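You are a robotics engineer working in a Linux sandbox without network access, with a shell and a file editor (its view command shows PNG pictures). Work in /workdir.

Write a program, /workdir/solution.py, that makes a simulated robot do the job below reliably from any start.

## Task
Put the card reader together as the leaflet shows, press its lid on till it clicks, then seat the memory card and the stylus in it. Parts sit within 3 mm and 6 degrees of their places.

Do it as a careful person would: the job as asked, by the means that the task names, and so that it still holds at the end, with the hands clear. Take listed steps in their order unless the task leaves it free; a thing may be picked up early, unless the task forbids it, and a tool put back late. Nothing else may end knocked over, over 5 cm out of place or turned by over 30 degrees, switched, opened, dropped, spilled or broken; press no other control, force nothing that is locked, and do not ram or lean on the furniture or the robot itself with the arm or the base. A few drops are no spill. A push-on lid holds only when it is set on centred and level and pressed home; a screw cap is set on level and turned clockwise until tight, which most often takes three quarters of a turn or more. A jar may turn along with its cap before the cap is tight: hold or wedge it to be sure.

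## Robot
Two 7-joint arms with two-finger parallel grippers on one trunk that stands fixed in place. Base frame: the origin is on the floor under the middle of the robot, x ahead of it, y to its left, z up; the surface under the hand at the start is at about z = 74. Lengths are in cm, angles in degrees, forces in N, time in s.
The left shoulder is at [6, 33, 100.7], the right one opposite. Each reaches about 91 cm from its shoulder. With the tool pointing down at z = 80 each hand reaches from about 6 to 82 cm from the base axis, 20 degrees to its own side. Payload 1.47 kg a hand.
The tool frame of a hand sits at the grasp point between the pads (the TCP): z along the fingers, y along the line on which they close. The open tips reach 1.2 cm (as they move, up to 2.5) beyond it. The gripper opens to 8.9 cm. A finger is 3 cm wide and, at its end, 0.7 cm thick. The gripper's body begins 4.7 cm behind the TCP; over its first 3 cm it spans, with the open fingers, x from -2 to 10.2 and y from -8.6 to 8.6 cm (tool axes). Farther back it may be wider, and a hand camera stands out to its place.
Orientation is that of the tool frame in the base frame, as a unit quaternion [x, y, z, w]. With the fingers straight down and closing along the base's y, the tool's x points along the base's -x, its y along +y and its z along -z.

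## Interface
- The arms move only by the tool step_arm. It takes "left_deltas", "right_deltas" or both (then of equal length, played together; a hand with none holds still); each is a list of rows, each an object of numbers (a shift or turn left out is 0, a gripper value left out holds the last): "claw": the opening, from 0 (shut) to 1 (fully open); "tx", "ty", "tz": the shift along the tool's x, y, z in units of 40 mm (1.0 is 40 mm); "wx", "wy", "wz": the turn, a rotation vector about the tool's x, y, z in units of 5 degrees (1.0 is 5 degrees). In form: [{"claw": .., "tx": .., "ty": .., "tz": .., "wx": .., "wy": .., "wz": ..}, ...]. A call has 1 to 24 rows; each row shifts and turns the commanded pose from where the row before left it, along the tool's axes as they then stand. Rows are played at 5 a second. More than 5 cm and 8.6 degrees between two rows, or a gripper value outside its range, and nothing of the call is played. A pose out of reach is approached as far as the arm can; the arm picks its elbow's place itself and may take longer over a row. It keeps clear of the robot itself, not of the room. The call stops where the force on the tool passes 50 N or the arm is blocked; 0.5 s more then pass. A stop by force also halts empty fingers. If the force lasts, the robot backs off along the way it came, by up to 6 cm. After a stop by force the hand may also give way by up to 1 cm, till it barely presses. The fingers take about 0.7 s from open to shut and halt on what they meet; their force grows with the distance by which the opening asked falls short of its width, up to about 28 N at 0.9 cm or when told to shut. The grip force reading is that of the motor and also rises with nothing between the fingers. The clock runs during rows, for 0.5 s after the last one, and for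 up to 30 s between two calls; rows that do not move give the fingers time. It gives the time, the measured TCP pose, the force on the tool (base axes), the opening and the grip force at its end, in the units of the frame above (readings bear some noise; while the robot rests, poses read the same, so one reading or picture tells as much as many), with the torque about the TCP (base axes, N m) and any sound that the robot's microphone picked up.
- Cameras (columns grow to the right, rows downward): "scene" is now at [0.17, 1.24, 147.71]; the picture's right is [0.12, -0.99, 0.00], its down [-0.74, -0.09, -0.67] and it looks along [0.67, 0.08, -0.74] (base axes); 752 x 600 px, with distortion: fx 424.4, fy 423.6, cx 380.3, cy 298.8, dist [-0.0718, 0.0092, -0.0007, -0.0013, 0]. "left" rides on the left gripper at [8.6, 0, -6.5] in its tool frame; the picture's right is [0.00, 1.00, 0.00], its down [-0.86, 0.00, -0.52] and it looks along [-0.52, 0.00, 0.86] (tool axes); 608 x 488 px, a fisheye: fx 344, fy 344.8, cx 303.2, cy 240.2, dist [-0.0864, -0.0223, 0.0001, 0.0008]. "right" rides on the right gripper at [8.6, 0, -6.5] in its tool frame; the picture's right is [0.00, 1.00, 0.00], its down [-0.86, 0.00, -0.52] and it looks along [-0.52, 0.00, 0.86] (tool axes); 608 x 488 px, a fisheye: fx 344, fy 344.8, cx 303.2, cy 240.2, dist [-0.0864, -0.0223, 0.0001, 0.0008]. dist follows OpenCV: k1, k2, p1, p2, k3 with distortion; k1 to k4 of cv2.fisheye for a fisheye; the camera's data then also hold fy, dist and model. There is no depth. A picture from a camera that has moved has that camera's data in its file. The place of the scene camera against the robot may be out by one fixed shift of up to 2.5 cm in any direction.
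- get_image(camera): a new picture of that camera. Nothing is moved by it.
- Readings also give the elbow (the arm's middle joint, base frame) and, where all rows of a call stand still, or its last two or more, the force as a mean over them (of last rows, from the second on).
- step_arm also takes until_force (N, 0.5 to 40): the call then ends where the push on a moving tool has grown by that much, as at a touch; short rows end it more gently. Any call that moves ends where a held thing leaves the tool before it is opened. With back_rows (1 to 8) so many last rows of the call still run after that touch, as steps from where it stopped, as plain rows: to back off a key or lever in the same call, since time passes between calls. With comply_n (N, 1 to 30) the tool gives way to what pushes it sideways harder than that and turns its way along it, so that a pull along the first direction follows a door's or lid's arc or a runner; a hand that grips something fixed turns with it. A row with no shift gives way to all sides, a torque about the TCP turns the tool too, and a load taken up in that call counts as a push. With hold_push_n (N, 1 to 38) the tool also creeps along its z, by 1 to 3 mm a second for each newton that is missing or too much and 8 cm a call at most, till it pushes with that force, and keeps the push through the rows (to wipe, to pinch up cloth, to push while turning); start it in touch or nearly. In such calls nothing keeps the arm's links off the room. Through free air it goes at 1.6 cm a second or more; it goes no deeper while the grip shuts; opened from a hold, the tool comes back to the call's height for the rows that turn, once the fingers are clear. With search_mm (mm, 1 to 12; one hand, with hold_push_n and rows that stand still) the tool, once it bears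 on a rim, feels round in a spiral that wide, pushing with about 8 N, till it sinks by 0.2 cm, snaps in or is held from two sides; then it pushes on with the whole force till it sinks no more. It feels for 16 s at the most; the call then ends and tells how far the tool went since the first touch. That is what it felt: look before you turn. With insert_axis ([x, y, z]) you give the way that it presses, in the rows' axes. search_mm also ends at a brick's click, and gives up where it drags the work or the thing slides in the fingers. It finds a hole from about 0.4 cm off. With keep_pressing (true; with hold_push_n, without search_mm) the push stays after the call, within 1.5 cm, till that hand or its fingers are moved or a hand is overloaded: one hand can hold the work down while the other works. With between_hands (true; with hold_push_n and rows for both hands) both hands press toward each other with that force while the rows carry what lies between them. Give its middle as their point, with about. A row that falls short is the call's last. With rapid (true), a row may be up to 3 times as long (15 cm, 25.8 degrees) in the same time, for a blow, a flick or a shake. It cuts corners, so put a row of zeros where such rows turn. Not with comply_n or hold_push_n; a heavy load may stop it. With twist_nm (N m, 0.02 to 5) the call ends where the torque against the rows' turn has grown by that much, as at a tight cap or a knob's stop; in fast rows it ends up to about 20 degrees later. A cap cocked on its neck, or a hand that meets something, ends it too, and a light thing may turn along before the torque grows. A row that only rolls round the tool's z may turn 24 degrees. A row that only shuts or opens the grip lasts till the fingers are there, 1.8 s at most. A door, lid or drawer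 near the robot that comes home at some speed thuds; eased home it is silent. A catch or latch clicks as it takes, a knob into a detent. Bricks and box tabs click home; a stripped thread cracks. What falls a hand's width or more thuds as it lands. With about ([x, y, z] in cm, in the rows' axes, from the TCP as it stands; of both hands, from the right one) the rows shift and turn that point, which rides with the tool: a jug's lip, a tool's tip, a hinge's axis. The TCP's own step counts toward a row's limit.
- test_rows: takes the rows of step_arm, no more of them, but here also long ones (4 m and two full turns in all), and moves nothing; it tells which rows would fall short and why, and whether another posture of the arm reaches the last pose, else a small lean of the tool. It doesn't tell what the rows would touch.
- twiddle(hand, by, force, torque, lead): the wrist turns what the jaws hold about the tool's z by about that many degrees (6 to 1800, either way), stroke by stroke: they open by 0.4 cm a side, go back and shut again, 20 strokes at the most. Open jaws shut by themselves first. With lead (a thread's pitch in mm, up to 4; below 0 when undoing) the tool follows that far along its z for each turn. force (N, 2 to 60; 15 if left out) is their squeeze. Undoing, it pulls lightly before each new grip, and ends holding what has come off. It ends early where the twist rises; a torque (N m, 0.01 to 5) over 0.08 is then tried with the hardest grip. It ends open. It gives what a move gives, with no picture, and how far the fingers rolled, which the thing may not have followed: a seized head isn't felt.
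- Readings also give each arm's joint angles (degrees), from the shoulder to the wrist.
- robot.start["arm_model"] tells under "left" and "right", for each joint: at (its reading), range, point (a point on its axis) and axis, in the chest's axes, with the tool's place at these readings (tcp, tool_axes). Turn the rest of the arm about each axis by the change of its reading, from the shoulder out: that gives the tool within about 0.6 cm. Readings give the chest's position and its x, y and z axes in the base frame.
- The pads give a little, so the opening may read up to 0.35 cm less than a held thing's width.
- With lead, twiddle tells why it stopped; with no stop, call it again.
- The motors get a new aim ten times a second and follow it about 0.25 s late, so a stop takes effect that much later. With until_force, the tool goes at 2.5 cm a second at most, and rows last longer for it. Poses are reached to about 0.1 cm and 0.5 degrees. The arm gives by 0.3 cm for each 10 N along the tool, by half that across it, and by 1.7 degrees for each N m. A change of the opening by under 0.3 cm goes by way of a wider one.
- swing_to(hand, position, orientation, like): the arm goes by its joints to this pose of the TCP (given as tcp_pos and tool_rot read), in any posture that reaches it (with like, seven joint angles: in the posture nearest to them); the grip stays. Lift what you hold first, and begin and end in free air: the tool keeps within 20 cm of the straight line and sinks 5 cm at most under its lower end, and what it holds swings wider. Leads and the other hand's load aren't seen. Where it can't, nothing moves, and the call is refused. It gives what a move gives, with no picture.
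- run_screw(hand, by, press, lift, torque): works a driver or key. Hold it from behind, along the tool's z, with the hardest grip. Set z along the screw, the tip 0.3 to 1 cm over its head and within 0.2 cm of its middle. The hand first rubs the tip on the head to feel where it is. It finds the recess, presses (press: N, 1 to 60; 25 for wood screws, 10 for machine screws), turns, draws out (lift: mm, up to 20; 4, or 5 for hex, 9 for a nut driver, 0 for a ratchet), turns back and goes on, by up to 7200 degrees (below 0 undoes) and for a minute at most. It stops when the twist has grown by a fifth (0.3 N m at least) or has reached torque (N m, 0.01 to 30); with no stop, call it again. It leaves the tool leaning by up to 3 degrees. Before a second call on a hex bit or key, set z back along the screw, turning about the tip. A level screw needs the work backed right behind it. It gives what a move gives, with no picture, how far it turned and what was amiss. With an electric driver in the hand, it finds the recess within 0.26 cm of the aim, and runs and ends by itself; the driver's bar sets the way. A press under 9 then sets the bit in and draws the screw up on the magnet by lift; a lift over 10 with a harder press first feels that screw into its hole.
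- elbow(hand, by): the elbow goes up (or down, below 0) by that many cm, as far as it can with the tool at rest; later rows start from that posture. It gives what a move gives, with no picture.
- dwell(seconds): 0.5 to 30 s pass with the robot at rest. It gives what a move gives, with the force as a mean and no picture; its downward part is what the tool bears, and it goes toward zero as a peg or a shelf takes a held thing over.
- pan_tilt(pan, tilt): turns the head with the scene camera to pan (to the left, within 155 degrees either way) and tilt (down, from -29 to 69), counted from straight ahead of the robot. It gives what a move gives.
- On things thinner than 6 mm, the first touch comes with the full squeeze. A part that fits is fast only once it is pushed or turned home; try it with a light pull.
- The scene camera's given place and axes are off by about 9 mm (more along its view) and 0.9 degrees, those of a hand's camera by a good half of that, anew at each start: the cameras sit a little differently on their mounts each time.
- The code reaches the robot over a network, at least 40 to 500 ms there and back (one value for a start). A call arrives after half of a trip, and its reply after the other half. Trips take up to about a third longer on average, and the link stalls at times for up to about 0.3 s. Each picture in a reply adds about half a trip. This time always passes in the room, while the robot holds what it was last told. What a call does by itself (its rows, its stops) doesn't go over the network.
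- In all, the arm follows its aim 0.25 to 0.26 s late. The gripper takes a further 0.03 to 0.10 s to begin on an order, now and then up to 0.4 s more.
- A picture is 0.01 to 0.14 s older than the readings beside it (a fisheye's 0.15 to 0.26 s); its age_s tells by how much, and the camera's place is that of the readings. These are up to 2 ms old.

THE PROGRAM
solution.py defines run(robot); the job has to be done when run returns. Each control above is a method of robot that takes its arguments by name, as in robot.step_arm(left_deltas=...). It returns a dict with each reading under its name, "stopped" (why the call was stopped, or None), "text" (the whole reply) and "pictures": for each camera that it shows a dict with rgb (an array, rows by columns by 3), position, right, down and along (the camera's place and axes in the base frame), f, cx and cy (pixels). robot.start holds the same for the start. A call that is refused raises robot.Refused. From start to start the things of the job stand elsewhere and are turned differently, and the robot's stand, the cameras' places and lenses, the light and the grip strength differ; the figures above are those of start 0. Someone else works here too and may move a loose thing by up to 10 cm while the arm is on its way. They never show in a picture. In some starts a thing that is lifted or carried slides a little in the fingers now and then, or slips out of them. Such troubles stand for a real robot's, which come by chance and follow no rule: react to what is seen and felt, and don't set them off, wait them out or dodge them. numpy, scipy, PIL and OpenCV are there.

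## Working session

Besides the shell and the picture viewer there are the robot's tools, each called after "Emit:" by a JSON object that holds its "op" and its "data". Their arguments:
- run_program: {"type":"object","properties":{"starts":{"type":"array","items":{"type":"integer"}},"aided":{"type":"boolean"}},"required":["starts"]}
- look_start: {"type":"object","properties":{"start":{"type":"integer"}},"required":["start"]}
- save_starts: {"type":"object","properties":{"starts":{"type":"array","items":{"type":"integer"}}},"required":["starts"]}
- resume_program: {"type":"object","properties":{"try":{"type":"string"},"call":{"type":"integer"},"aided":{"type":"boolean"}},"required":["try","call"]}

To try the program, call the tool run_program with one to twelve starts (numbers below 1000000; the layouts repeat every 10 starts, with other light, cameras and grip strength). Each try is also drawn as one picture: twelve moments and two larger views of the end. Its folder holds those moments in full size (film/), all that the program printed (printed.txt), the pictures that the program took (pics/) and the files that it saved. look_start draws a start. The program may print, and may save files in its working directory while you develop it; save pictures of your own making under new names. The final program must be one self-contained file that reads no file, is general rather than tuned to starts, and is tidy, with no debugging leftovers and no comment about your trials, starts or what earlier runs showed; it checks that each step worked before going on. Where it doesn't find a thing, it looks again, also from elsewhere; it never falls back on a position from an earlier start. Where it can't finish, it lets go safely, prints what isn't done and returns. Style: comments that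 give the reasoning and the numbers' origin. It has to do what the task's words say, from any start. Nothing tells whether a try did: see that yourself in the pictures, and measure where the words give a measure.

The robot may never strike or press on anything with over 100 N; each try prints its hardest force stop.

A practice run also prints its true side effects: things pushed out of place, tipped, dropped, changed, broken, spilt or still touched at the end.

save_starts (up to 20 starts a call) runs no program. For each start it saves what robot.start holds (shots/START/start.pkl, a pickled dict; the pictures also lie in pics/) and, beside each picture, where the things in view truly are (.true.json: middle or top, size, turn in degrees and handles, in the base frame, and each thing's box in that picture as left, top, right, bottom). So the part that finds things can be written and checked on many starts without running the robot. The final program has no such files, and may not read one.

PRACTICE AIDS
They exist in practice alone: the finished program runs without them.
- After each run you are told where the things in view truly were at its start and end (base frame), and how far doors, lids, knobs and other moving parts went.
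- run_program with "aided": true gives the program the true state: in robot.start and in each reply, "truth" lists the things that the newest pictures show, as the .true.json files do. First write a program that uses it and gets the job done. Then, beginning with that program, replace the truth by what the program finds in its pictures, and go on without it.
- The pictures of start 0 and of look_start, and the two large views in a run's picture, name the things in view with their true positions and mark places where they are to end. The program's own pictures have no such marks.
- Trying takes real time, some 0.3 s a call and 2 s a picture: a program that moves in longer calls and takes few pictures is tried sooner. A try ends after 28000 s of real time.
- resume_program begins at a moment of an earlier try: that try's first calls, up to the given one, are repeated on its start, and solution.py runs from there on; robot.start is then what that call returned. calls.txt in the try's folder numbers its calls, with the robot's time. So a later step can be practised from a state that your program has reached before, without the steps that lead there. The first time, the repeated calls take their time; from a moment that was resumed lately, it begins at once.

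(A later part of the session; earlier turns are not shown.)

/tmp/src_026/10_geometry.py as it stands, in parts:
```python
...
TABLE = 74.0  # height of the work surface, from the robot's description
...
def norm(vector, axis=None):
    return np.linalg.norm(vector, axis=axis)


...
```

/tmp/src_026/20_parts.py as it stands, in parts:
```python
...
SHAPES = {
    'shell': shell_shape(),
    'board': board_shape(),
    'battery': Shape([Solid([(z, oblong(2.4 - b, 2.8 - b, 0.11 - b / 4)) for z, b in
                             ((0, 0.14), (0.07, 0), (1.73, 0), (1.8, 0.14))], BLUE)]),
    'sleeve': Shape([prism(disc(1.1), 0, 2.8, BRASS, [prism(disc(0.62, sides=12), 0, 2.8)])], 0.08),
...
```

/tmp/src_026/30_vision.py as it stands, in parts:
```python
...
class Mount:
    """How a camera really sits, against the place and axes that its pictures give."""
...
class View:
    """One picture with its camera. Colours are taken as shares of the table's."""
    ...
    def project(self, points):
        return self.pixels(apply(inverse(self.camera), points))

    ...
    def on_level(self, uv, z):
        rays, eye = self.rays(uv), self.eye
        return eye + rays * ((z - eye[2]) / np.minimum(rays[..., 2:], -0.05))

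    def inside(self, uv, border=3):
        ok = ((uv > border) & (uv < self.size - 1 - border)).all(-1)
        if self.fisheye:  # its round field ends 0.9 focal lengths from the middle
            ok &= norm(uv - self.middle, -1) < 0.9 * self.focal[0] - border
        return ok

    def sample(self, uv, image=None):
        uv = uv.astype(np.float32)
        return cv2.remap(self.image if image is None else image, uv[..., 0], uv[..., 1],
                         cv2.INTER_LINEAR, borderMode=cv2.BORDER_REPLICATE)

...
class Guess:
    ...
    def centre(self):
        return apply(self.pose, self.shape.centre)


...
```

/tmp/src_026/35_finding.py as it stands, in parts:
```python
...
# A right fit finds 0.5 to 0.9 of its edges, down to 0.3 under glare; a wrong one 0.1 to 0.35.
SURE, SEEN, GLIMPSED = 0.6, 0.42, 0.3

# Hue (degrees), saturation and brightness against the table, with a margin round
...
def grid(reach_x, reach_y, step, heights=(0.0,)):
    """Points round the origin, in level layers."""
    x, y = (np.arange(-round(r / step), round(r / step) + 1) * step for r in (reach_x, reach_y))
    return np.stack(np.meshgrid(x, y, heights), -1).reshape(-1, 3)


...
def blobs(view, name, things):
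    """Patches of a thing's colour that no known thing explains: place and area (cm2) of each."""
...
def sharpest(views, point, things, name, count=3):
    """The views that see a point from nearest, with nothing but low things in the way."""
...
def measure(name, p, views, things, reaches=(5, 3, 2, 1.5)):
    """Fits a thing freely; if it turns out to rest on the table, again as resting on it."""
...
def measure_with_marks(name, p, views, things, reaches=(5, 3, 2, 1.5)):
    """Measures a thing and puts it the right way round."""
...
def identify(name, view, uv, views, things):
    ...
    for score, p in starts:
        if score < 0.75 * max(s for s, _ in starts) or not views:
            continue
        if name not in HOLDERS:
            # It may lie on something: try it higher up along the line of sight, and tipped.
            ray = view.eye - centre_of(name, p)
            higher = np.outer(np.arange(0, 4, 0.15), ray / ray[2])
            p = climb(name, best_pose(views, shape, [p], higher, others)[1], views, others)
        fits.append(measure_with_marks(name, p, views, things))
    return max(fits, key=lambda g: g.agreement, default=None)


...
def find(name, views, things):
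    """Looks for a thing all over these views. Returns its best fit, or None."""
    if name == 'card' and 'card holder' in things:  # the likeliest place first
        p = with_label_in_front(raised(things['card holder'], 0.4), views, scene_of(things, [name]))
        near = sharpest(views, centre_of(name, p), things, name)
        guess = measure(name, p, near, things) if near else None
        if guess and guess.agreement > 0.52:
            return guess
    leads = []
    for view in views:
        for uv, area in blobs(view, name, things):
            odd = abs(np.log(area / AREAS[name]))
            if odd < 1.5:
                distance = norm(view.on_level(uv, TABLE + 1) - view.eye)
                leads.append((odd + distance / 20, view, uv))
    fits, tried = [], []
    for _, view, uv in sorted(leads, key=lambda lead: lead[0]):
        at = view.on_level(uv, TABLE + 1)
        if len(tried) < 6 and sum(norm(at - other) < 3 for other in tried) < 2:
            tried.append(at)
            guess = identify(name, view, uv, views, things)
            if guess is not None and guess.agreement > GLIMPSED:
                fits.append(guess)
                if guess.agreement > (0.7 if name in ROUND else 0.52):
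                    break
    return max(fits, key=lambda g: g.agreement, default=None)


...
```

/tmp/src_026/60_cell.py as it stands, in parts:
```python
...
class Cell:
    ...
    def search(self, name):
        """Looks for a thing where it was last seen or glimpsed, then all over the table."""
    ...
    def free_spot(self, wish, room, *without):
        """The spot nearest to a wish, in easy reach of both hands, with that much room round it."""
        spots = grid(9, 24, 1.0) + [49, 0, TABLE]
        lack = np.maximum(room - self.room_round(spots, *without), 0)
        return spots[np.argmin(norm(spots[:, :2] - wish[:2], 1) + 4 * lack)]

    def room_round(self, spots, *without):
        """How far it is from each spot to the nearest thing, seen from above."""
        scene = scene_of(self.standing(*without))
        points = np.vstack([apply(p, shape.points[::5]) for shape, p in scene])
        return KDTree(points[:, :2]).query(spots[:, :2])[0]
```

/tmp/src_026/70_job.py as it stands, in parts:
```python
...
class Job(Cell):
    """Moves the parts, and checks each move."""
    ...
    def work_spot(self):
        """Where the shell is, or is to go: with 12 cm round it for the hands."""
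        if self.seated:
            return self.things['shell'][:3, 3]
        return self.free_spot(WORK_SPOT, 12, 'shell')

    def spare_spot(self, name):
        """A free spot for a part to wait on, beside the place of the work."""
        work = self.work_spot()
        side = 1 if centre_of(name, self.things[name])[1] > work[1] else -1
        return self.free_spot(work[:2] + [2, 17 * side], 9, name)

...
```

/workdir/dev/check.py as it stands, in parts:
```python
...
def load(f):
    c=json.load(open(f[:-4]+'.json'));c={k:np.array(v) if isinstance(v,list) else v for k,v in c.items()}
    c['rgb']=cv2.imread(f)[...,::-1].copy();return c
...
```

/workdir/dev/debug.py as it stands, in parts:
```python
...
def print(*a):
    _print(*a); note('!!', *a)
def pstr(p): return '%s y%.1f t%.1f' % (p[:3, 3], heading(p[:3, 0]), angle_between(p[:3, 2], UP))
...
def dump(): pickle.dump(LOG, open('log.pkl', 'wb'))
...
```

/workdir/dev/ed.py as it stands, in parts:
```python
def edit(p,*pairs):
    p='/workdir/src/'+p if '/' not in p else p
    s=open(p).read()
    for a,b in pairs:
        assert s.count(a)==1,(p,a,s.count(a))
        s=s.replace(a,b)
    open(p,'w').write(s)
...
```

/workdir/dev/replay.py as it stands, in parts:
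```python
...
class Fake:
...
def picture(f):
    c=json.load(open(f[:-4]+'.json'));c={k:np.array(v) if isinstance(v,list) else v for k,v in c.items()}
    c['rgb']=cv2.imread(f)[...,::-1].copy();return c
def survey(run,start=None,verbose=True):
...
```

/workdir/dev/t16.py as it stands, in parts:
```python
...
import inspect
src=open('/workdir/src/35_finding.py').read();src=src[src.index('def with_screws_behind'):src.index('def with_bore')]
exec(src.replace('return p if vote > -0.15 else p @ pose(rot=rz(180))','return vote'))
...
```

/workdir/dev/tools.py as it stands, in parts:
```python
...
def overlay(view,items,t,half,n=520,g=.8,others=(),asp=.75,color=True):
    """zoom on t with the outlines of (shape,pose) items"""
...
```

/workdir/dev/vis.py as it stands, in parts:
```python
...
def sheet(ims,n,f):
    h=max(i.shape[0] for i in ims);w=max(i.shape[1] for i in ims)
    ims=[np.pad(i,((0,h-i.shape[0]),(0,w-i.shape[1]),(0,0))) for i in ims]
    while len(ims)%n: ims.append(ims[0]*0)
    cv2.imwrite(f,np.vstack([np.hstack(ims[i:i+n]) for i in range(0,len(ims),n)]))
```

```bash
cd /workdir/dev; python replay.py 027_start4310; python replay.py 027_start49565; python replay.py 027_start95109
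```

```text
leaflet [80.945  1.134 74.   ] yaw -82.66 tilt 0.00 [88.562  2.115 87.302] 0.00/0
stand [ 72.485 -24.973  74.   ] yaw 89.80 tilt 0.00 [ 72.485 -24.973  76.5  ] 0.73/132
rack [ 64.004 -18.433  74.   ] yaw 90.02 tilt 0.00 [ 64.004 -18.433  74.475] 0.87/608
cradle [62.521 14.974 74.   ] yaw 89.89 tilt 0.00 [62.521 14.974 74.65 ] 0.71/544
card holder [ 72.016 -13.44   74.   ] yaw 89.84 tilt 0.00 [ 72.016 -13.44   74.615] 0.93/348
lid [72.196 12.434 74.   ] yaw -98.11 tilt 0.00 [72.196 12.434 75.202] 0.84/1115
battery [53.832 14.235 74.   ] yaw -7.46 tilt 0.00 [53.832 14.235 74.9  ] 0.91/327
board [58.31  -1.843 74.   ] yaw -156.48 tilt 0.00 [58.31  -1.843 74.792] 0.77/1835
button [52.33  -0.179 74.   ] yaw 10.08 tilt 0.00 [52.33  -0.179 75.1  ] 0.85/519
pipe [ 68.351 -18.523  74.   ] yaw 30.14 tilt 0.00 [ 68.351 -18.523  75.2  ] 0.91/460
card [ 71.92  -13.484  74.399] yaw -90.28 tilt 1.41 [ 71.956 -13.477  75.998] 0.83/428
sleeve [49.304 -4.763 74.   ] yaw -12.23 tilt 0.00 [49.304 -4.763 75.4  ] 0.61/318
stylus [28.337 40.913 74.126] yaw 96.45 tilt 15.49 [28.985 40.258 77.451] 0.00/0
shell [67.667 -1.04  74.   ] yaw -98.47 tilt 0.00 [67.667 -1.04  74.65 ] 0.64/1310
set()
leaflet [ 83.388 -17.358  74.   ] yaw -97.75 tilt 0.00 [ 90.997 -18.393  87.302] 0.00/0
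stand [ 72.502 -34.915  74.   ] yaw 90.17 tilt 0.00 [ 72.502 -34.915  76.5  ] 0.98/161
rack [ 63.999 -28.457  74.   ] yaw 90.04 tilt 0.00 [ 63.999 -28.457  74.475] 0.84/381
cradle [62.497  5.02  74.   ] yaw 90.04 tilt 0.00 [62.497  5.02  74.65 ] 0.63/526
card holder [ 72.02  -23.468  74.   ] yaw 90.36 tilt 0.00 [ 72.02  -23.468  74.615] 0.85/227
lid [69.476  4.722 74.   ] yaw 106.35 tilt 0.00 [69.476  4.722 75.203] 0.84/1742
battery [55.471 20.11  74.   ] yaw -45.90 tilt 0.00 [55.471 20.11  74.9  ] 0.96/536
board [ 73.681 -11.719  74.   ] yaw -92.56 tilt 0.00 [ 73.681 -11.719  74.792] 0.85/1194
button [ 49.287 -16.556  74.   ] yaw 1.05 tilt 0.00 [ 49.287 -16.556  75.1  ] 0.86/528
pipe [71.224 -4.464 74.   ] yaw 10.77 tilt 0.00 [71.224 -4.464 75.2  ] 0.90/272
card [ 71.909 -23.537  74.353] yaw 90.58 tilt 1.88 [ 71.947 -23.498  75.952] 0.53/314
sleeve [ 74.081 -24.535  74.   ] yaw 11.85 tilt 0.00 [ 74.081 -24.535  75.4  ] 0.70/158
stylus [ 61.743 -21.358  74.709] yaw -80.70 tilt 75.60 [ 63.493 -18.511  75.567] 0.50/438
shell [ 64.713 -14.305  74.   ] yaw -85.61 tilt 0.00 [ 64.713 -14.305  74.65 ] 0.70/1144
set()
leaflet [77.972  8.006 74.   ] yaw -69.90 tilt 0.00 [85.184 10.645 87.302] 0.61/66
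stand [ 67.492 -20.026  74.   ] yaw 90.13 tilt 0.00 [ 67.492 -20.026  76.5  ] 0.88/469
rack [ 58.965 -13.511  74.   ] yaw 89.90 tilt 0.00 [ 58.965 -13.511  74.475] 0.82/511
cradle [57.46  19.914 74.   ] yaw 90.19 tilt 0.00 [57.46  19.914 74.65 ] 0.59/493
card holder [66.98  -8.525 74.   ] yaw 89.97 tilt 0.00 [66.98  -8.525 74.615] 0.83/376
lid [63.048 13.193 74.   ] yaw -13.82 tilt 0.00 [63.048 13.193 75.202] 0.78/1833
battery [46.884 21.995 74.   ] yaw 149.78 tilt 0.00 [46.884 21.995 74.9  ] 0.96/545
board [49.494  5.541 74.   ] yaw 15.42 tilt 0.00 [49.494  5.541 74.792] 0.71/1776
button [ 62.906 -19.936  74.   ] yaw 16.14 tilt 0.00 [ 62.906 -19.936  75.1  ] 0.71/364
pipe [67.332  4.119 74.   ] yaw 8.26 tilt 0.00 [67.332  4.119 75.2  ] 0.93/458
card [66.97  -8.499 74.358] yaw -89.68 tilt 0.29 [66.97  -8.506 75.958] 0.92/443
sleeve [ 64.15  -13.457  74.   ] yaw -30.44 tilt 0.00 [ 64.15  -13.457  75.4  ] 0.83/524
stylus [63.088  1.522 77.072] yaw -127.97 tilt 102.23 [59.808  2.301 76.341] 0.66/769
shell [61.607  1.472 74.   ] yaw -84.04 tilt 0.00 [61.607  1.472 74.65 ] 0.72/1282
set()
```

```bash
cd /workdir/dev; cat > t1.py <<'E'
import replay,tools
from replay import *
_id=tools.identify
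ims=[]
def identify(name,view,uv,views,things):
    g=_id(name,view,uv,views,things)
    if name=='stylus' and g is not None:
        near=sharpest(views,g.centre,things,name)
        print(name,view.on_level(uv,75),pstr(g.pose),'%.2f/%d'%(g.agreement,g.in_sight),len(near))
        for v in near[:3]: ims.append(overlay(v,[(SHAPES[name],g.pose)],g.centre,7,400))
    return g
tools.identify=identify
job=survey(sys.argv[1])
things={k:v for k,v in job.things.items() if k!='stylus'}
for i,v in enumerate(job.views):
    for T in (things,{k:v for k,v in things.items() if k!='shell'}):
        print(i,[(np.round(v.on_level(uv,75)[:2]),round(a,1)) for uv,a in blobs(v,'stylus',T) if a>1])
for v in job.views[2:3]+job.views[6:7]:
    ims.append(overlay(v,[],[68.7,-2.4,75.6],7,400))
    uv=v.project(np.array([68.7,-3.5,75.6]));g=identify('stylus',v,uv,job.views,things)
sheet(ims,4,'/tmp/a.png')
E
python t1.py 027_start4310; sed -n '/^class Outline/,$p' ../src/30_vision.py
```

```text
stylus [67.87  -4.347 75.   ] [69.471  0.95  75.616] yaw -14.25 tilt 85.30 0.51/508 2
stylus [69.337 23.682 75.   ] [62.657 16.464 77.387] yaw -88.19 tilt 65.29 0.16/395 2
stylus [68.124 -4.112 75.   ] [69.471  0.95  75.618] yaw -14.25 tilt 85.29 0.51/508 2
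stylus [37.715 22.562 75.   ] [33.778 28.643 75.453] yaw -160.98 tilt 81.38 0.00/317 1
stylus [26.878 44.413 75.   ] [28.337 40.913 74.126] yaw 96.45 tilt 15.49 0.97/8 1
0 [(array([27., 19.]), np.float64(13.6)), (array([27., 29.]), np.float64(23.4)), (array([27., 45.]), np.float64(8.2))]
0 [(array([27., 19.]), np.float64(13.6)), (array([27., 29.]), np.float64(23.4)), (array([27., 45.]), np.float64(8.2))]
1 [(array([68., -4.]), np.float64(4.9)), (array([28., 12.]), np.float64(43.2)), (array([38., 22.]), np.float64(5.9))]
1 [(array([68., -4.]), np.float64(6.3)), (array([28., 12.]), np.float64(43.2)), (array([38., 22.]), np.float64(5.9))]
2 [(array([69., 24.]), np.float64(6.3))]
2 [(array([69., 24.]), np.float64(6.3))]
3 []
3 []
4 [(array([ 27., -17.]), np.float64(30.7))]
4 [(array([ 27., -17.]), np.float64(30.7))]
5 [(array([27., -0.]), np.float64(28.3)), (array([68., -4.]), np.float64(6.2))]
5 [(array([27., -0.]), np.float64(28.3)), (array([68., -4.]), np.float64(7.4))]
6 [(array([68., -4.]), np.float64(7.4)), (array([ 66., -17.]), np.float64(4.6))]
6 [(array([68., -4.]), np.float64(8.0)), (array([ 66., -17.]), np.float64(4.6))]
7 [(array([67., -5.]), np.float64(2.1))]
7 [(array([67., -6.]), np.float64(2.9))]
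stylus [68.594 -3.89  75.   ] [64.778 -2.598 80.951] yaw 95.86 tilt 140.46 0.31/622 2
stylus [68.564 -3.433 75.   ] [69.609  0.984 75.698] yaw -14.39 tilt 85.49 0.52/516 2
class Outline:
    """The edge points of a shape that a view should show, with the contrast across them."""

    def __init__(self, view, shape, p, others=(), most=600):
        eye = apply(inverse(p), view.eye)
        facing = np.einsum('nij,nj->ni', shape.faces, eye - shape.points) > 0
        rim = facing[:, 0] != facing[:, 1]
        keep = np.flatnonzero(np.where(shape.hollow, shape.crease,
                                       rim | shape.crease & facing[:, 0]))
        keep = keep[::1 + len(keep) // (2 * most)]
        world = apply(p, shape.points[keep])
        uv = view.project(world)
        along = view.project(world + 0.02 * shape.tangents[keep] @ p[:3, :3].T) - uv
        across = unit(along[:, ::-1] * [1, -1])
        rays = view.rays(np.concatenate([uv - 0.9 * across, uv + 0.9 * across, uv]))
        depth, colour, which = look_through(view, [(shape, p)] + list(others) + view.hand, rays)
        n = len(keep)
        distance = norm(world - view.eye, 1)
        seen = (depth[2 * n:] > distance - 0.06) & view.inside(uv)
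        seen &= (which[:n] == 0) | (which[n:2 * n] == 0)
        seen &= np.abs(depth[:2 * n].reshape(2, n) - distance).min(0) < 0.04 * distance
        # A finger may lie behind an edge, but where it covers a part its model is too rough.
        seen &= ((which <= len(others)) | (depth > np.tile(distance, 3))).reshape(3, n).all(0)
        contrast = tones(colour[n:2 * n]) - tones(colour[:n])
        # A colour that is not a number stands for bare metal, which may be light or dark.
        seen &= ~(norm(contrast, 1) < 0.09)
        seen &= ~np.isnan(colour[:2 * n, 0]).reshape(2, n).all(0) | shape.crease[keep]
        # Where the colours differ, they tell more than lightness, which shadows can reverse.
        coloured = norm(contrast[:, 1:], 1) > 0.25
        contrast[coloured, 0] *= 0.3
        self.view, self.points, self.across = view, shape.points[keep[seen]], across[seen]
        self.metal = np.isnan(contrast[seen, 0])
        self.expected = np.where(self.metal, 0.45, norm(contrast[seen], 1))
        self.direction = unit(np.nan_to_num(contrast[seen]))

    def response(self, step):
        """How much of the change in tone across each edge point is of the expected kind."""
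        return np.where(self.metal, norm(step, -1), (step * self.direction).sum(-1))

    def match(self, p, reach):
        """Looks across each edge point for the picture's edge: offsets in pixels and weights."""
        if not len(self.points):
            return np.zeros(0), np.zeros(0)
        steps = np.arange(-np.ceil(2 * reach) - 5, np.ceil(2 * reach) + 6) / 2
        uv = self.view.project(apply(p, self.points))
        line = uv + steps[:, None, None] * self.across
        along = self.across[:, ::-1] * [1, -1]
        profile = sum(self.view.sample(line + k * along) for k in (-1, 0, 1)) / 3
        tone, rise, steps = tones(profile), profile[4:] - profile[:-4], steps[2:-2]
        response = self.response(tone[4:] - tone[:-4])
        # Grain gives steps of up to about 0.025; a real edge shows 0.3 or more of the expected one.
        grain = 0.025 / (profile[2:-2].mean(-1) + 0.12)
        strength = np.clip((response - grain) / (0.06 + 0.3 * self.expected), 0, 1)
        strength[1:-1] *= (response[1:-1] >= response[:-2]) & (response[1:-1] > response[2:])
        merit = strength * (response + 0.3) * np.exp(-0.5 * (steps[:, None] / reach) ** 2)
        best, each = merit[2:-2].argmax(0) + 2, np.arange(len(uv))
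        # Tones draw an edge toward its dark side, so its exact place is taken from plain colours.
        around = (rise[best + np.arange(-2, 3)[:, None], each] * rise[best, each]).sum(-1)
        peak = around[1:-1].argmax(0)
        a, b, c = (around[peak + k, each] for k in range(3))
        shift = peak - 1 + np.clip(0.5 * (a - c) / np.minimum(a - 2 * b + c, -1e-6), -1, 1)
        strength = strength[best, each]
        return np.where(strength > 0, steps[best] + shift / 2, 0), strength * self.view.inside(uv)


def nudged(p, step, about):
    """A pose after a small shift and turn (radians) about a point."""
    turn = spin(np.degrees(step[3:]))
    return pose(about + turn @ (p[:3, 3] - about) + step[:3], turn @ p[:3, :3])


class Guess:
    """A thing's pose while it is being fitted, and how far it may be from the first guess.

    slack: shifts (cm) and turns (degrees) along the axes of frame (default: the base's).
    """

    def __init__(self, shape, p, slack, frame=None):
        self.shape, self.pose = shape, p.copy()
        frame = np.kron(np.eye(2), np.eye(3) if frame is None else frame)
        spread = np.r_[slack[:3], np.radians(slack[3:])]
        self.certainty = frame @ np.diag(1 / spread ** 2) @ frame.T
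        self.moved = np.zeros(6)
        self.agreement, self.in_sight = 0.0, 0

    @property
    def centre(self):
        return apply(self.pose, self.shape.centre)


def fit(guesses, views, reaches=(8, 4, 2, 1.5), others=(), mounts=(), most=600):
    """Moves the guesses, and the mounts named, till their edges lie on those of the pictures.

    Gauss-Newton on the distances across the edges, with a search that narrows from
    round to round. Leaves in each guess the share of its edge points that were found,
    and returns how certain all the unknowns are (the inverse of their covariance).
    """
    mounts = list(mounts)
    size = 6 * (len(guesses) + len(mounts))
    moved = [g.moved for g in guesses] + [np.zeros(6) for _ in mounts]
    for reach in reaches:
        outlines = [(i, Outline(v, g.shape, g.pose, most=most, others=list(others) + [
            (h.shape, h.pose) for h in guesses if h is not g]))
            for i, g in enumerate(guesses) for v in views
            if v.inside(v.project(apply(g.pose, g.shape.points[::10]))).any()]
        for _ in range(3):
            normal, pull = np.zeros((size, size)), np.zeros(size)
            for k, item in enumerate(guesses + mounts):
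                normal[6 * k:6 * k + 6, 6 * k:6 * k + 6] = item.certainty
                pull[6 * k:6 * k + 6] = -item.certainty @ moved[k]
            tally = np.zeros((len(guesses), 2))
            for i, outline in outlines:
                view, guess = outline.view, guesses[i]
                offset, weight = outline.match(guess.pose, reach)
                if not len(offset):
                    continue
                tally[i] += (np.minimum(2 * weight, 1) * (np.abs(offset) < 1)).sum(), len(offset)
                # Errors along one edge go together, so a point counts as 2 pixels of noise.
                weight = weight / (1 + (offset / (0.35 * reach)) ** 2) / max(2.0, reach) ** 2
                world = apply(guess.pose, outline.points)
                q = apply(inverse(view.camera), world)
                uv = view.pixels(q)
                slope = np.stack([((view.pixels(q + 1e-4 * e) - uv) * outline.across).sum(1)
                                  for e in np.eye(3)], 1) / 1e-4
                in_base = slope @ view.camera[:3, :3].T
                rows = np.c_[in_base, np.cross(world - guess.centre, in_base)]
                columns = np.arange(6) + 6 * i
                if view.mount in mounts:
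                    rows = np.c_[rows, -slope, -np.cross(q, slope)]
                    first = 6 * (len(guesses) + mounts.index(view.mount))
                    columns = np.r_[columns, np.arange(6) + first]
                normal[np.ix_(columns, columns)] += rows.T @ (rows * weight[:, None])
                pull[columns] += rows.T @ (weight * offset)
            steps = np.linalg.solve(normal, pull).reshape(-1, 6)
            for total, step in zip(moved, steps):
                total += step
            for guess, step in zip(guesses, steps):
                guess.pose = nudged(guess.pose, step, guess.centre)
            for mount, step in zip(mounts, steps[len(guesses):]):
                mount.error = mount.error @ pose(step[:3], spin(np.degrees(step[3:])))
    for guess, (found, expected) in zip(guesses, tally):
        guess.agreement, guess.in_sight = found / max(expected, 1), expected
    return normal
```

View /tmp/a.png

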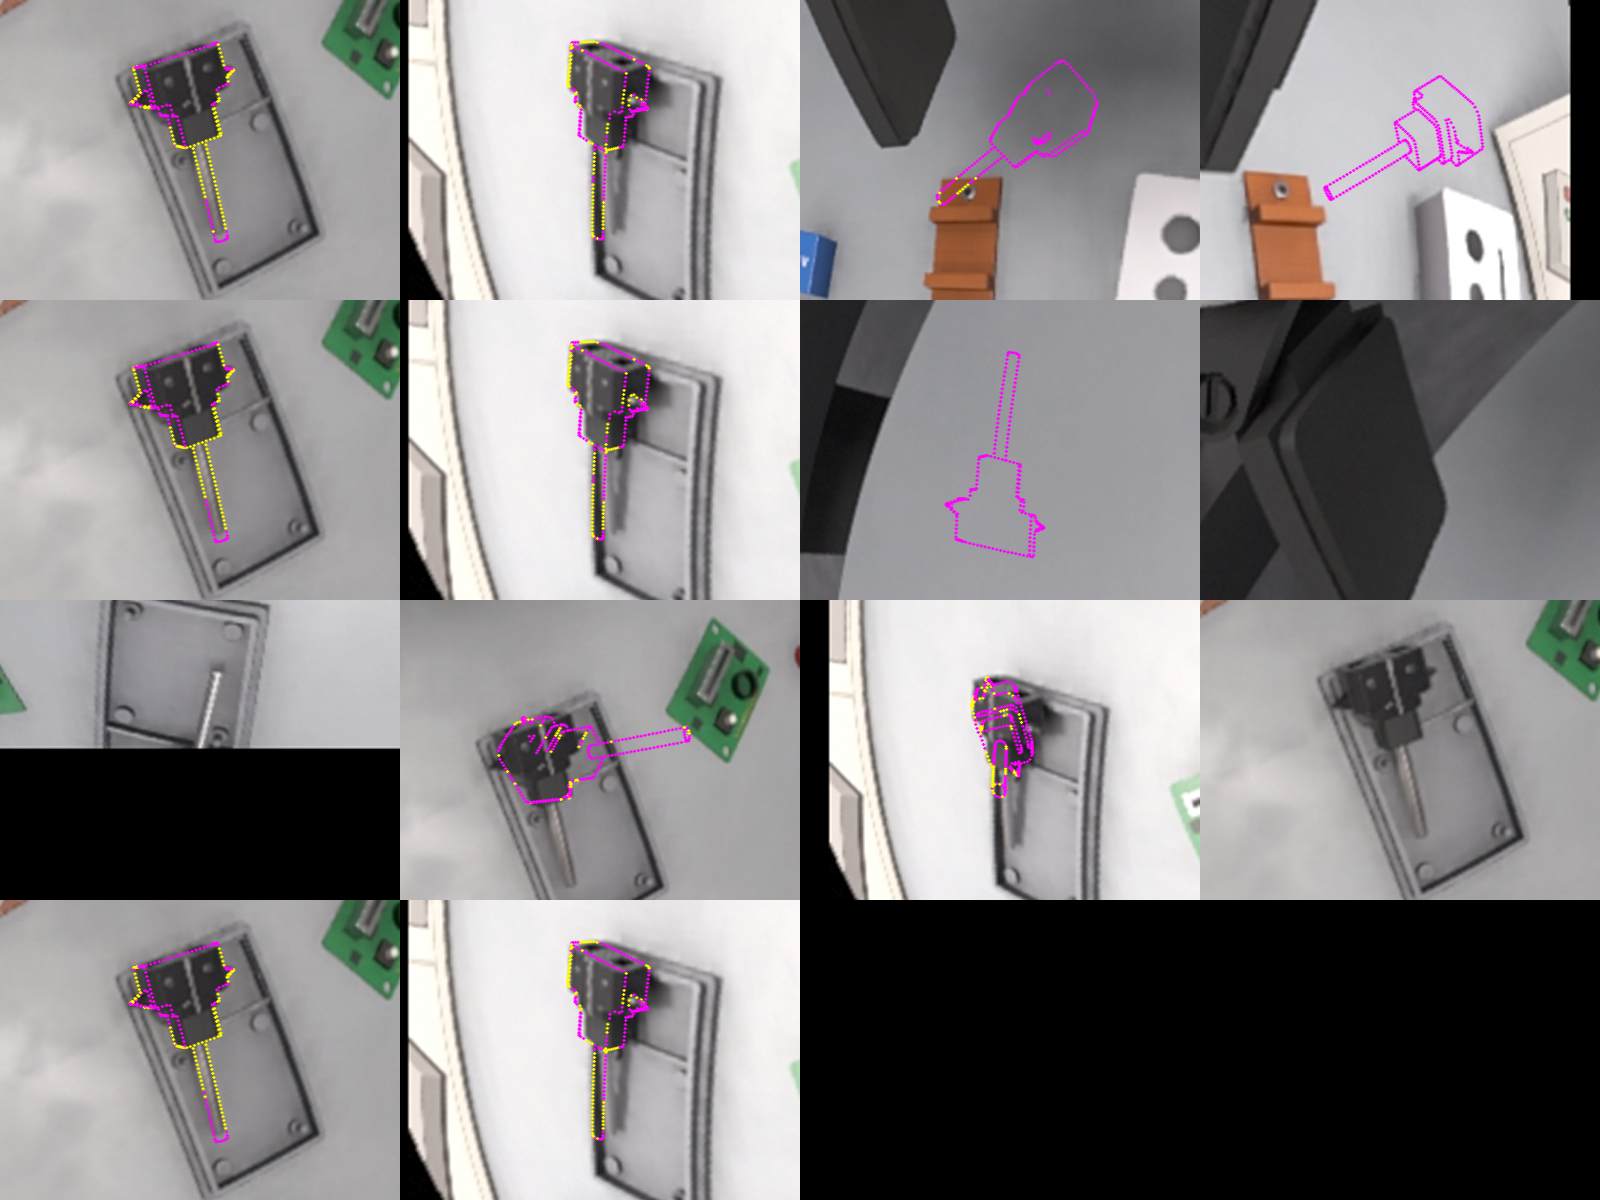

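```bash
cd /workdir/dev; cat > t2.py <<'E'
from replay import *
for s in range(200,210):
    F=sorted(glob.glob(f'/workdir/runs/026_start{s}/pics/*.png'),key=lambda f:int(os.path.basename(f).split('_')[0]))[3:]
    V=[View(picture(f),Mount()) for f in F if 'scene' not in f][:8]
    out=[]
    for y in (-30,-15,0,15,30):
        xs=np.arange(45,10,-.25);P=np.c_[xs,0*xs+y,0*xs+74]
        es=[]
        for v in V:
            uv=v.project(P);ok=v.inside(uv,8)&(uv[:,1]<300)
            b=v.sample(uv[None])[0].mean(-1)
            d=np.log(b[:-3]+.03)-np.log(b[3:]+.03);d[~(ok[:-3]&ok[3:])]=0;d[xs[:-3]>36]=0
            if d.max()>.5: es.append(xs[d.argmax()+1])
        out.append(np.round(es,0))
    print(s,out)
E
python t2.py; grep -h "fit sight\|fit set_down" ../runs/025*/notes.txt | grep -o "[a-z]* 0\.[0-9]*/[0-9]*" | awk -F'[ /]' '{if(!($1 in m)||$3<m[$1])m[$1]=$3} END{for(k in m)print k,m[k]}'
```

```text
200 [array([], dtype=float64), array([28., 23.]), array([26., 27.]), array([27., 22.]), array([22.])]
201 [array([], dtype=float64), array([26., 22.]), array([27., 26.]), array([28., 23.]), array([23.])]
202 [array([], dtype=float64), array([32., 24.]), array([26., 28.]), array([30., 24.]), array([24.])]
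203 [array([], dtype=float64), array([22., 22.]), array([23., 22.]), array([23., 23.]), array([23.])]
204 [array([], dtype=float64), array([28., 23.]), array([25., 28.]), array([27., 22.]), array([22.])]
205 [array([], dtype=float64), array([27., 22.]), array([26., 27.]), array([28., 23.]), array([23.])]
206 [array([34.]), array([23., 24.]), array([23., 23.]), array([23., 23.]), array([24.])]
207 [array([], dtype=float64), array([26., 21.]), array([25., 25.]), array([28., 23.]), array([23.])]
208 [array([], dtype=float64), array([28., 24.]), array([26., 28.]), array([28., 27.]), array([28.])]
209 [array([33.]), array([23., 23.]), array([23., 23.]), array([22., 23.]), array([], dtype=float64)]
battery 154
pipe 73
board 308
lid 628
card 134
shell 338
button 148
sleeve 164
stylus 186
```

```bash
cd /workdir/dev; cat > e1.py <<'E'
from ed import edit
edit('35_finding.py',
("""SURE, SEEN, GLIMPSED = 0.6, 0.42, 0.3
""","""SURE, SEEN, GLIMPSED = 0.6, 0.42, 0.3
"""),
("""        fits.append(measure_with_marks(name, p, views, things))
    return max(fits, key=lambda g: g.agreement, default=None)
""","""        fits.append(discounted(measure_with_marks(name, p, views, things)))
    return max(fits, key=lambda g: g.agreement, default=None)


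def discounted(guess):
    \"\"\"A few edge points may all agree by chance; a part in plain sight shows 100 or more.\"\"\"
    guess.agreement *= min(guess.in_sight / 100, 1)
    return guess
"""),
("guess = measure(name, p, near, things) if near else None\n        if guess and guess.agreement > 0.52:",
 "guess = discounted(measure(name, p, near, things)) if near else None\n        if guess and guess.agreement > 0.52:"),
)
E
cat ed.py; python e1.py; cat > t3.py <<'E'
import replay,tools,re
from replay import *
_id=tools.identify
rec=[]
def identify(name,view,uv,views,things):
    g=_id(name,view,uv,views,things)
    if g is not None: rec.append((name,g.centre.copy(),g.agreement,g.in_sight))
    return g
tools.identify=identify
for run in sys.argv[1:]:
    rec.clear()
    try: job=survey(run,4310)
    except Exception as e: print(run,'ERR',repr(e));continue
    pickle.dump((rec,job.things,job.lost),open(f'/tmp/sv_{run}.pkl','wb'))
    print(run,job.lost,flush=True)
E
R=$(ls ../runs | grep -E "^02[3567]_"); A=$(echo "$R" | awk 'NR%2'); B=$(echo "$R" | awk 'NR%2==0'); export OMP_NUM_THREADS=1; (timeout 570 python t3.py $A > /tmp/ta.txt 2>&1 &); timeout 570 python t3.py $B > /tmp/tb.txt 2>&1; cat /tmp/ta.txt /tmp/tb.txt
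```

```text
def edit(p,*pairs):
    p='/workdir/src/'+p if '/' not in p else p
    s=open(p).read()
    for a,b in pairs:
        assert s.count(a)==1,(p,a,s.count(a))
        s=s.replace(a,b)
    open(p,'w').write(s)
def between(p,a,b,new):
    p='/workdir/src/'+p if '/' not in p else p
    s=open(p).read();assert s.count(a)==1,(a,s.count(a));i=s.index(a);j=s.index(b,i+1) if b else len(s)
    open(p,'w').write(s[:i]+new+s[j:])
023_start100 set()
023_start102 set()
023_start104 set()
023_start106 set()
023_start108 {'lid', 'stylus'}
023_start113 set()
025_start110 set()
025_start112 set()
025_start115 set()
023_start101 set()
023_start103 set()
023_start105 {'stylus'}
023_start107 set()
023_start109 set()
023_start117 set()
025_start111 set()
025_start114 set()
025_start116 set()
025_start119 set()
025_start127 set()
```

```bash
cd /workdir/dev; R=$(for r in $(ls ../runs | grep -E "^02[3567]_"); do [ -f /tmp/sv_$r.pkl ] || echo $r; done); A=$(echo "$R" | awk 'NR%2'); B=$(echo "$R" | awk 'NR%2==0'); export OMP_NUM_THREADS=1; python t3.py $A > /tmp/ta.txt 2>&1 & python t3.py $B > /tmp/tb.txt 2>&1; wait; cat /tmp/ta.txt /tmp/tb.txt
```

```text
Still running in the background as job /tmp/bash_jobs.1000/7495c7a872cb (pid 12838).
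```

```bash
cd /workdir/dev; cat /tmp/ta.txt /tmp/tb.txt | grep -v "set()"; cat > t4.py <<'E'
import glob,pickle,json,re,numpy as np,collections
NAMES={'reader shell':'shell','circuit board':'board','battery pack':'battery','brass sleeve':'sleeve','red button':'button','light pipe':'pipe','memory card':'card','reader stylus tool':'stylus','reader lid':'lid'}
T=collections.defaultdict(dict)
for f in glob.glob('/workdir/shots/*/pics/*.true.json'):
    s=int(f.split('/')[3])%10;d=json.load(open(f));d=d if isinstance(d,list) else d.get('things',d)
    for t in d:
        if t['name'] in NAMES: T[s][NAMES[t['name']]]=np.array(t['centre'])
true=collections.defaultdict(list);false=collections.defaultdict(list)
for f in sorted(glob.glob('/tmp/sv_*.pkl')):
    s=int(re.search(r'start(\d+)',f)[1]);rec,things,lost=pickle.load(open(f,'rb'));best={}
    for n,c,a,k in rec:
        if n not in T[s%10]: continue
        d=np.linalg.norm((c-T[s%10][n])[:2])
        if d<1: best[n]=max(best.get(n,(0,0,0)),(round(a,2),int(k),s))
        else: false[n].append((round(float(a),2),int(k),s,round(float(d),1)))
    for n,b in best.items(): true[n].append((float(b[0]),)+b[1:])
for n in true: print(n,len(true[n]),'true low',sorted(true[n])[:4],'fewest',min(k for _,k,_ in true[n]),'\n     false high',sorted(false[n])[::-1][:4])
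E
python t4.py
```

```text
025_start118 {'stylus'}
026_start208 {'stylus'}
027_start83798 {'stylus'}
lid 43 true low [(0.42, 1819, 15432), (0.58, 1824, 102), (0.62, 1834, 202), (0.63, 1731, 205)] fewest 601 
     false high [(0.1, 488, 15432, 49.3), (0.01, 379, 107, 30.0), (0.0, 336, 123, 38.3)]
battery 44 true low [(0.75, 533, 60976), (0.76, 515, 72387), (0.77, 544, 107), (0.78, 328, 4310)] fewest 167 
     false high []
board 44 true low [(0.54, 1824, 4310), (0.56, 1849, 207), (0.57, 1170, 112), (0.57, 1833, 200)] fewest 612 
     false high []
button 44 true low [(0.59, 505, 4310), (0.63, 496, 200), (0.66, 349, 113), (0.71, 543, 118)] fewest 146 
     false high []
pipe 44 true low [(0.57, 462, 206), (0.68, 306, 104), (0.68, 462, 113), (0.69, 308, 114)] fewest 264 
     false high [(0.35, 266, 203, 29.2), (0.27, 341, 114, 8.0)]
sleeve 44 true low [(0.52, 191, 205), (0.55, 368, 15432), (0.62, 521, 83798), (0.63, 520, 109)] fewest 147 
     false high [(0.47, 241, 15432, 9.9), (0.41, 112, 83798, 12.7), (0.4, 379, 123, 8.9), (0.33, 181, 112, 10.9)]
stylus 43 true low [(0.25, 850, 108), (0.29, 805, 83798), (0.37, 812, 118), (0.42, 730, 105)] fewest 282 
     false high [(0.32, 733, 15432, 3.0), (0.31, 233, 115, 4.7), (0.28, 815, 208, 1.1), (0.28, 808, 208, 1.0)]
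shell 44 true low [(0.43, 1056, 15432), (0.47, 1248, 206), (0.56, 1035, 102), (0.57, 1266, 106)] fewest 360 
     false high [(0.18, 313, 113, 31.8), (0.1, 247, 206, 29.3), (0.07, 1045, 113, 25.6), (0.07, 384, 15432, 41.6)]
```

```bash
cd /workdir/dev; cat > t5.py <<'E'
from replay import *
r=Fake();r.start=pickle.load(open('/workdir/shots/4310/start.pkl','rb'))
for s in range(200,210):
    job=Job(r);_,job.things,_=pickle.load(open(f'/tmp/sv_026_start{s}.pkl','rb'))
    out=f'{s}'
    for w in (0,1.5,3):
        def free_spot(wish,room,*without):
            spots = grid(9, 24, 1.0) + [49, 0, TABLE]
            lack = np.maximum(room - job.room_round(spots, *without), 0)
            return spots[np.argmin(norm(spots[:, :2] - wish[:2], 1) + 4 * lack+w*np.maximum(46-spots[:,0],0))]
        job.free_spot=free_spot
        a=job.work_spot();b=job.spare_spot('stylus')
        out+=f' | work {a[:2]} {job.room_round(a[None],"shell")[0]:.1f} spare {b[:2]} {job.room_round(b[None],"stylus")[0]:.1f}'
    print(out)
E
python t5.py
```

```text
200 | work [40.  4.] 12.2 spare [ 42. -13.] 10.5 | work [42.  7.] 11.9 spare [ 46. -14.] 9.3 | work [ 46. -17.] 12.2 spare [46.  7.] 8.9
201 | work [41. -4.] 12.3 spare [41. 20.] 9.1 | work [46. -1.] 9.5 spare [45. 24.] 8.9 | work [46. -1.] 9.5 spare [46. 24.] 8.2
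202 | work [44.  0.] 12.4 spare [46. 17.] 13.4 | work [45.  1.] 11.6 spare [47. 18.] 12.2 | work [45.  1.] 11.6 spare [47. 18.] 12.2
203 | work [45. -7.] 12.0 spare [47. 15.] 9.0 | work [45. -7.] 12.0 spare [47. 15.] 9.0 | work [46. -8.] 11.8 spare [47. 15.] 9.0
204 | work [43. -4.] 12.4 spare [43. 18.] 9.0 | work [46. -6.] 12.6 spare [46. 21.] 9.5 | work [46. -6.] 12.6 spare [46. 21.] 9.5
205 | work [46.  0.] 15.1 spare [ 42. -23.] 9.1 | work [46.  0.] 15.1 spare [47. -7.] 9.1 | work [46.  0.] 15.1 spare [47. -7.] 9.1
206 | work [46. -2.] 12.0 spare [ 48. -18.] 9.2 | work [46. -2.] 12.0 spare [ 48. -18.] 9.2 | work [46. -2.] 12.0 spare [ 48. -18.] 9.2
207 | work [46.  0.] 11.9 spare [ 53. -24.] 9.5 | work [46.  0.] 11.9 spare [ 53. -24.] 9.5 | work [46.  0.] 11.9 spare [ 53. -24.] 9.5Traceback (most recent call last):
  File "/workdir/dev/t5.py", line 12, in <module>
    a=job.work_spot();b=job.spare_spot('stylus')
                        ~~~~~~~~~~~~~~^^^^^^^^^^
  File "/workdir/src/70_job.py", line 432, in spare_spot
    side = 1 if centre_of(name, self.things[name])[1] > work[1] else -1
                                ~~~~~~~~~~~^^^^^^
KeyError: 'stylus'
```

```bash
cd /workdir/dev; cat > e2.py <<'E'
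from ed import edit
edit('60_cell.py',
("""        return spots[np.argmin(norm(spots[:, :2] - wish[:2], 1) + 4 * lack)]
""","""        # What is dropped may skitter 15 cm, and the table begins 23 to 28 cm ahead of the robot.
        near_edge = np.maximum(46 - spots[:, 0], 0)
        return spots[np.argmin(norm(spots[:, :2] - wish[:2], 1) + 4 * lack + 1.5 * near_edge)]
"""))
E
python e2.py; cd ..; dev/build.sh dev/debug.py; wc -l solution.py
```

```text
2480 solution.py
```

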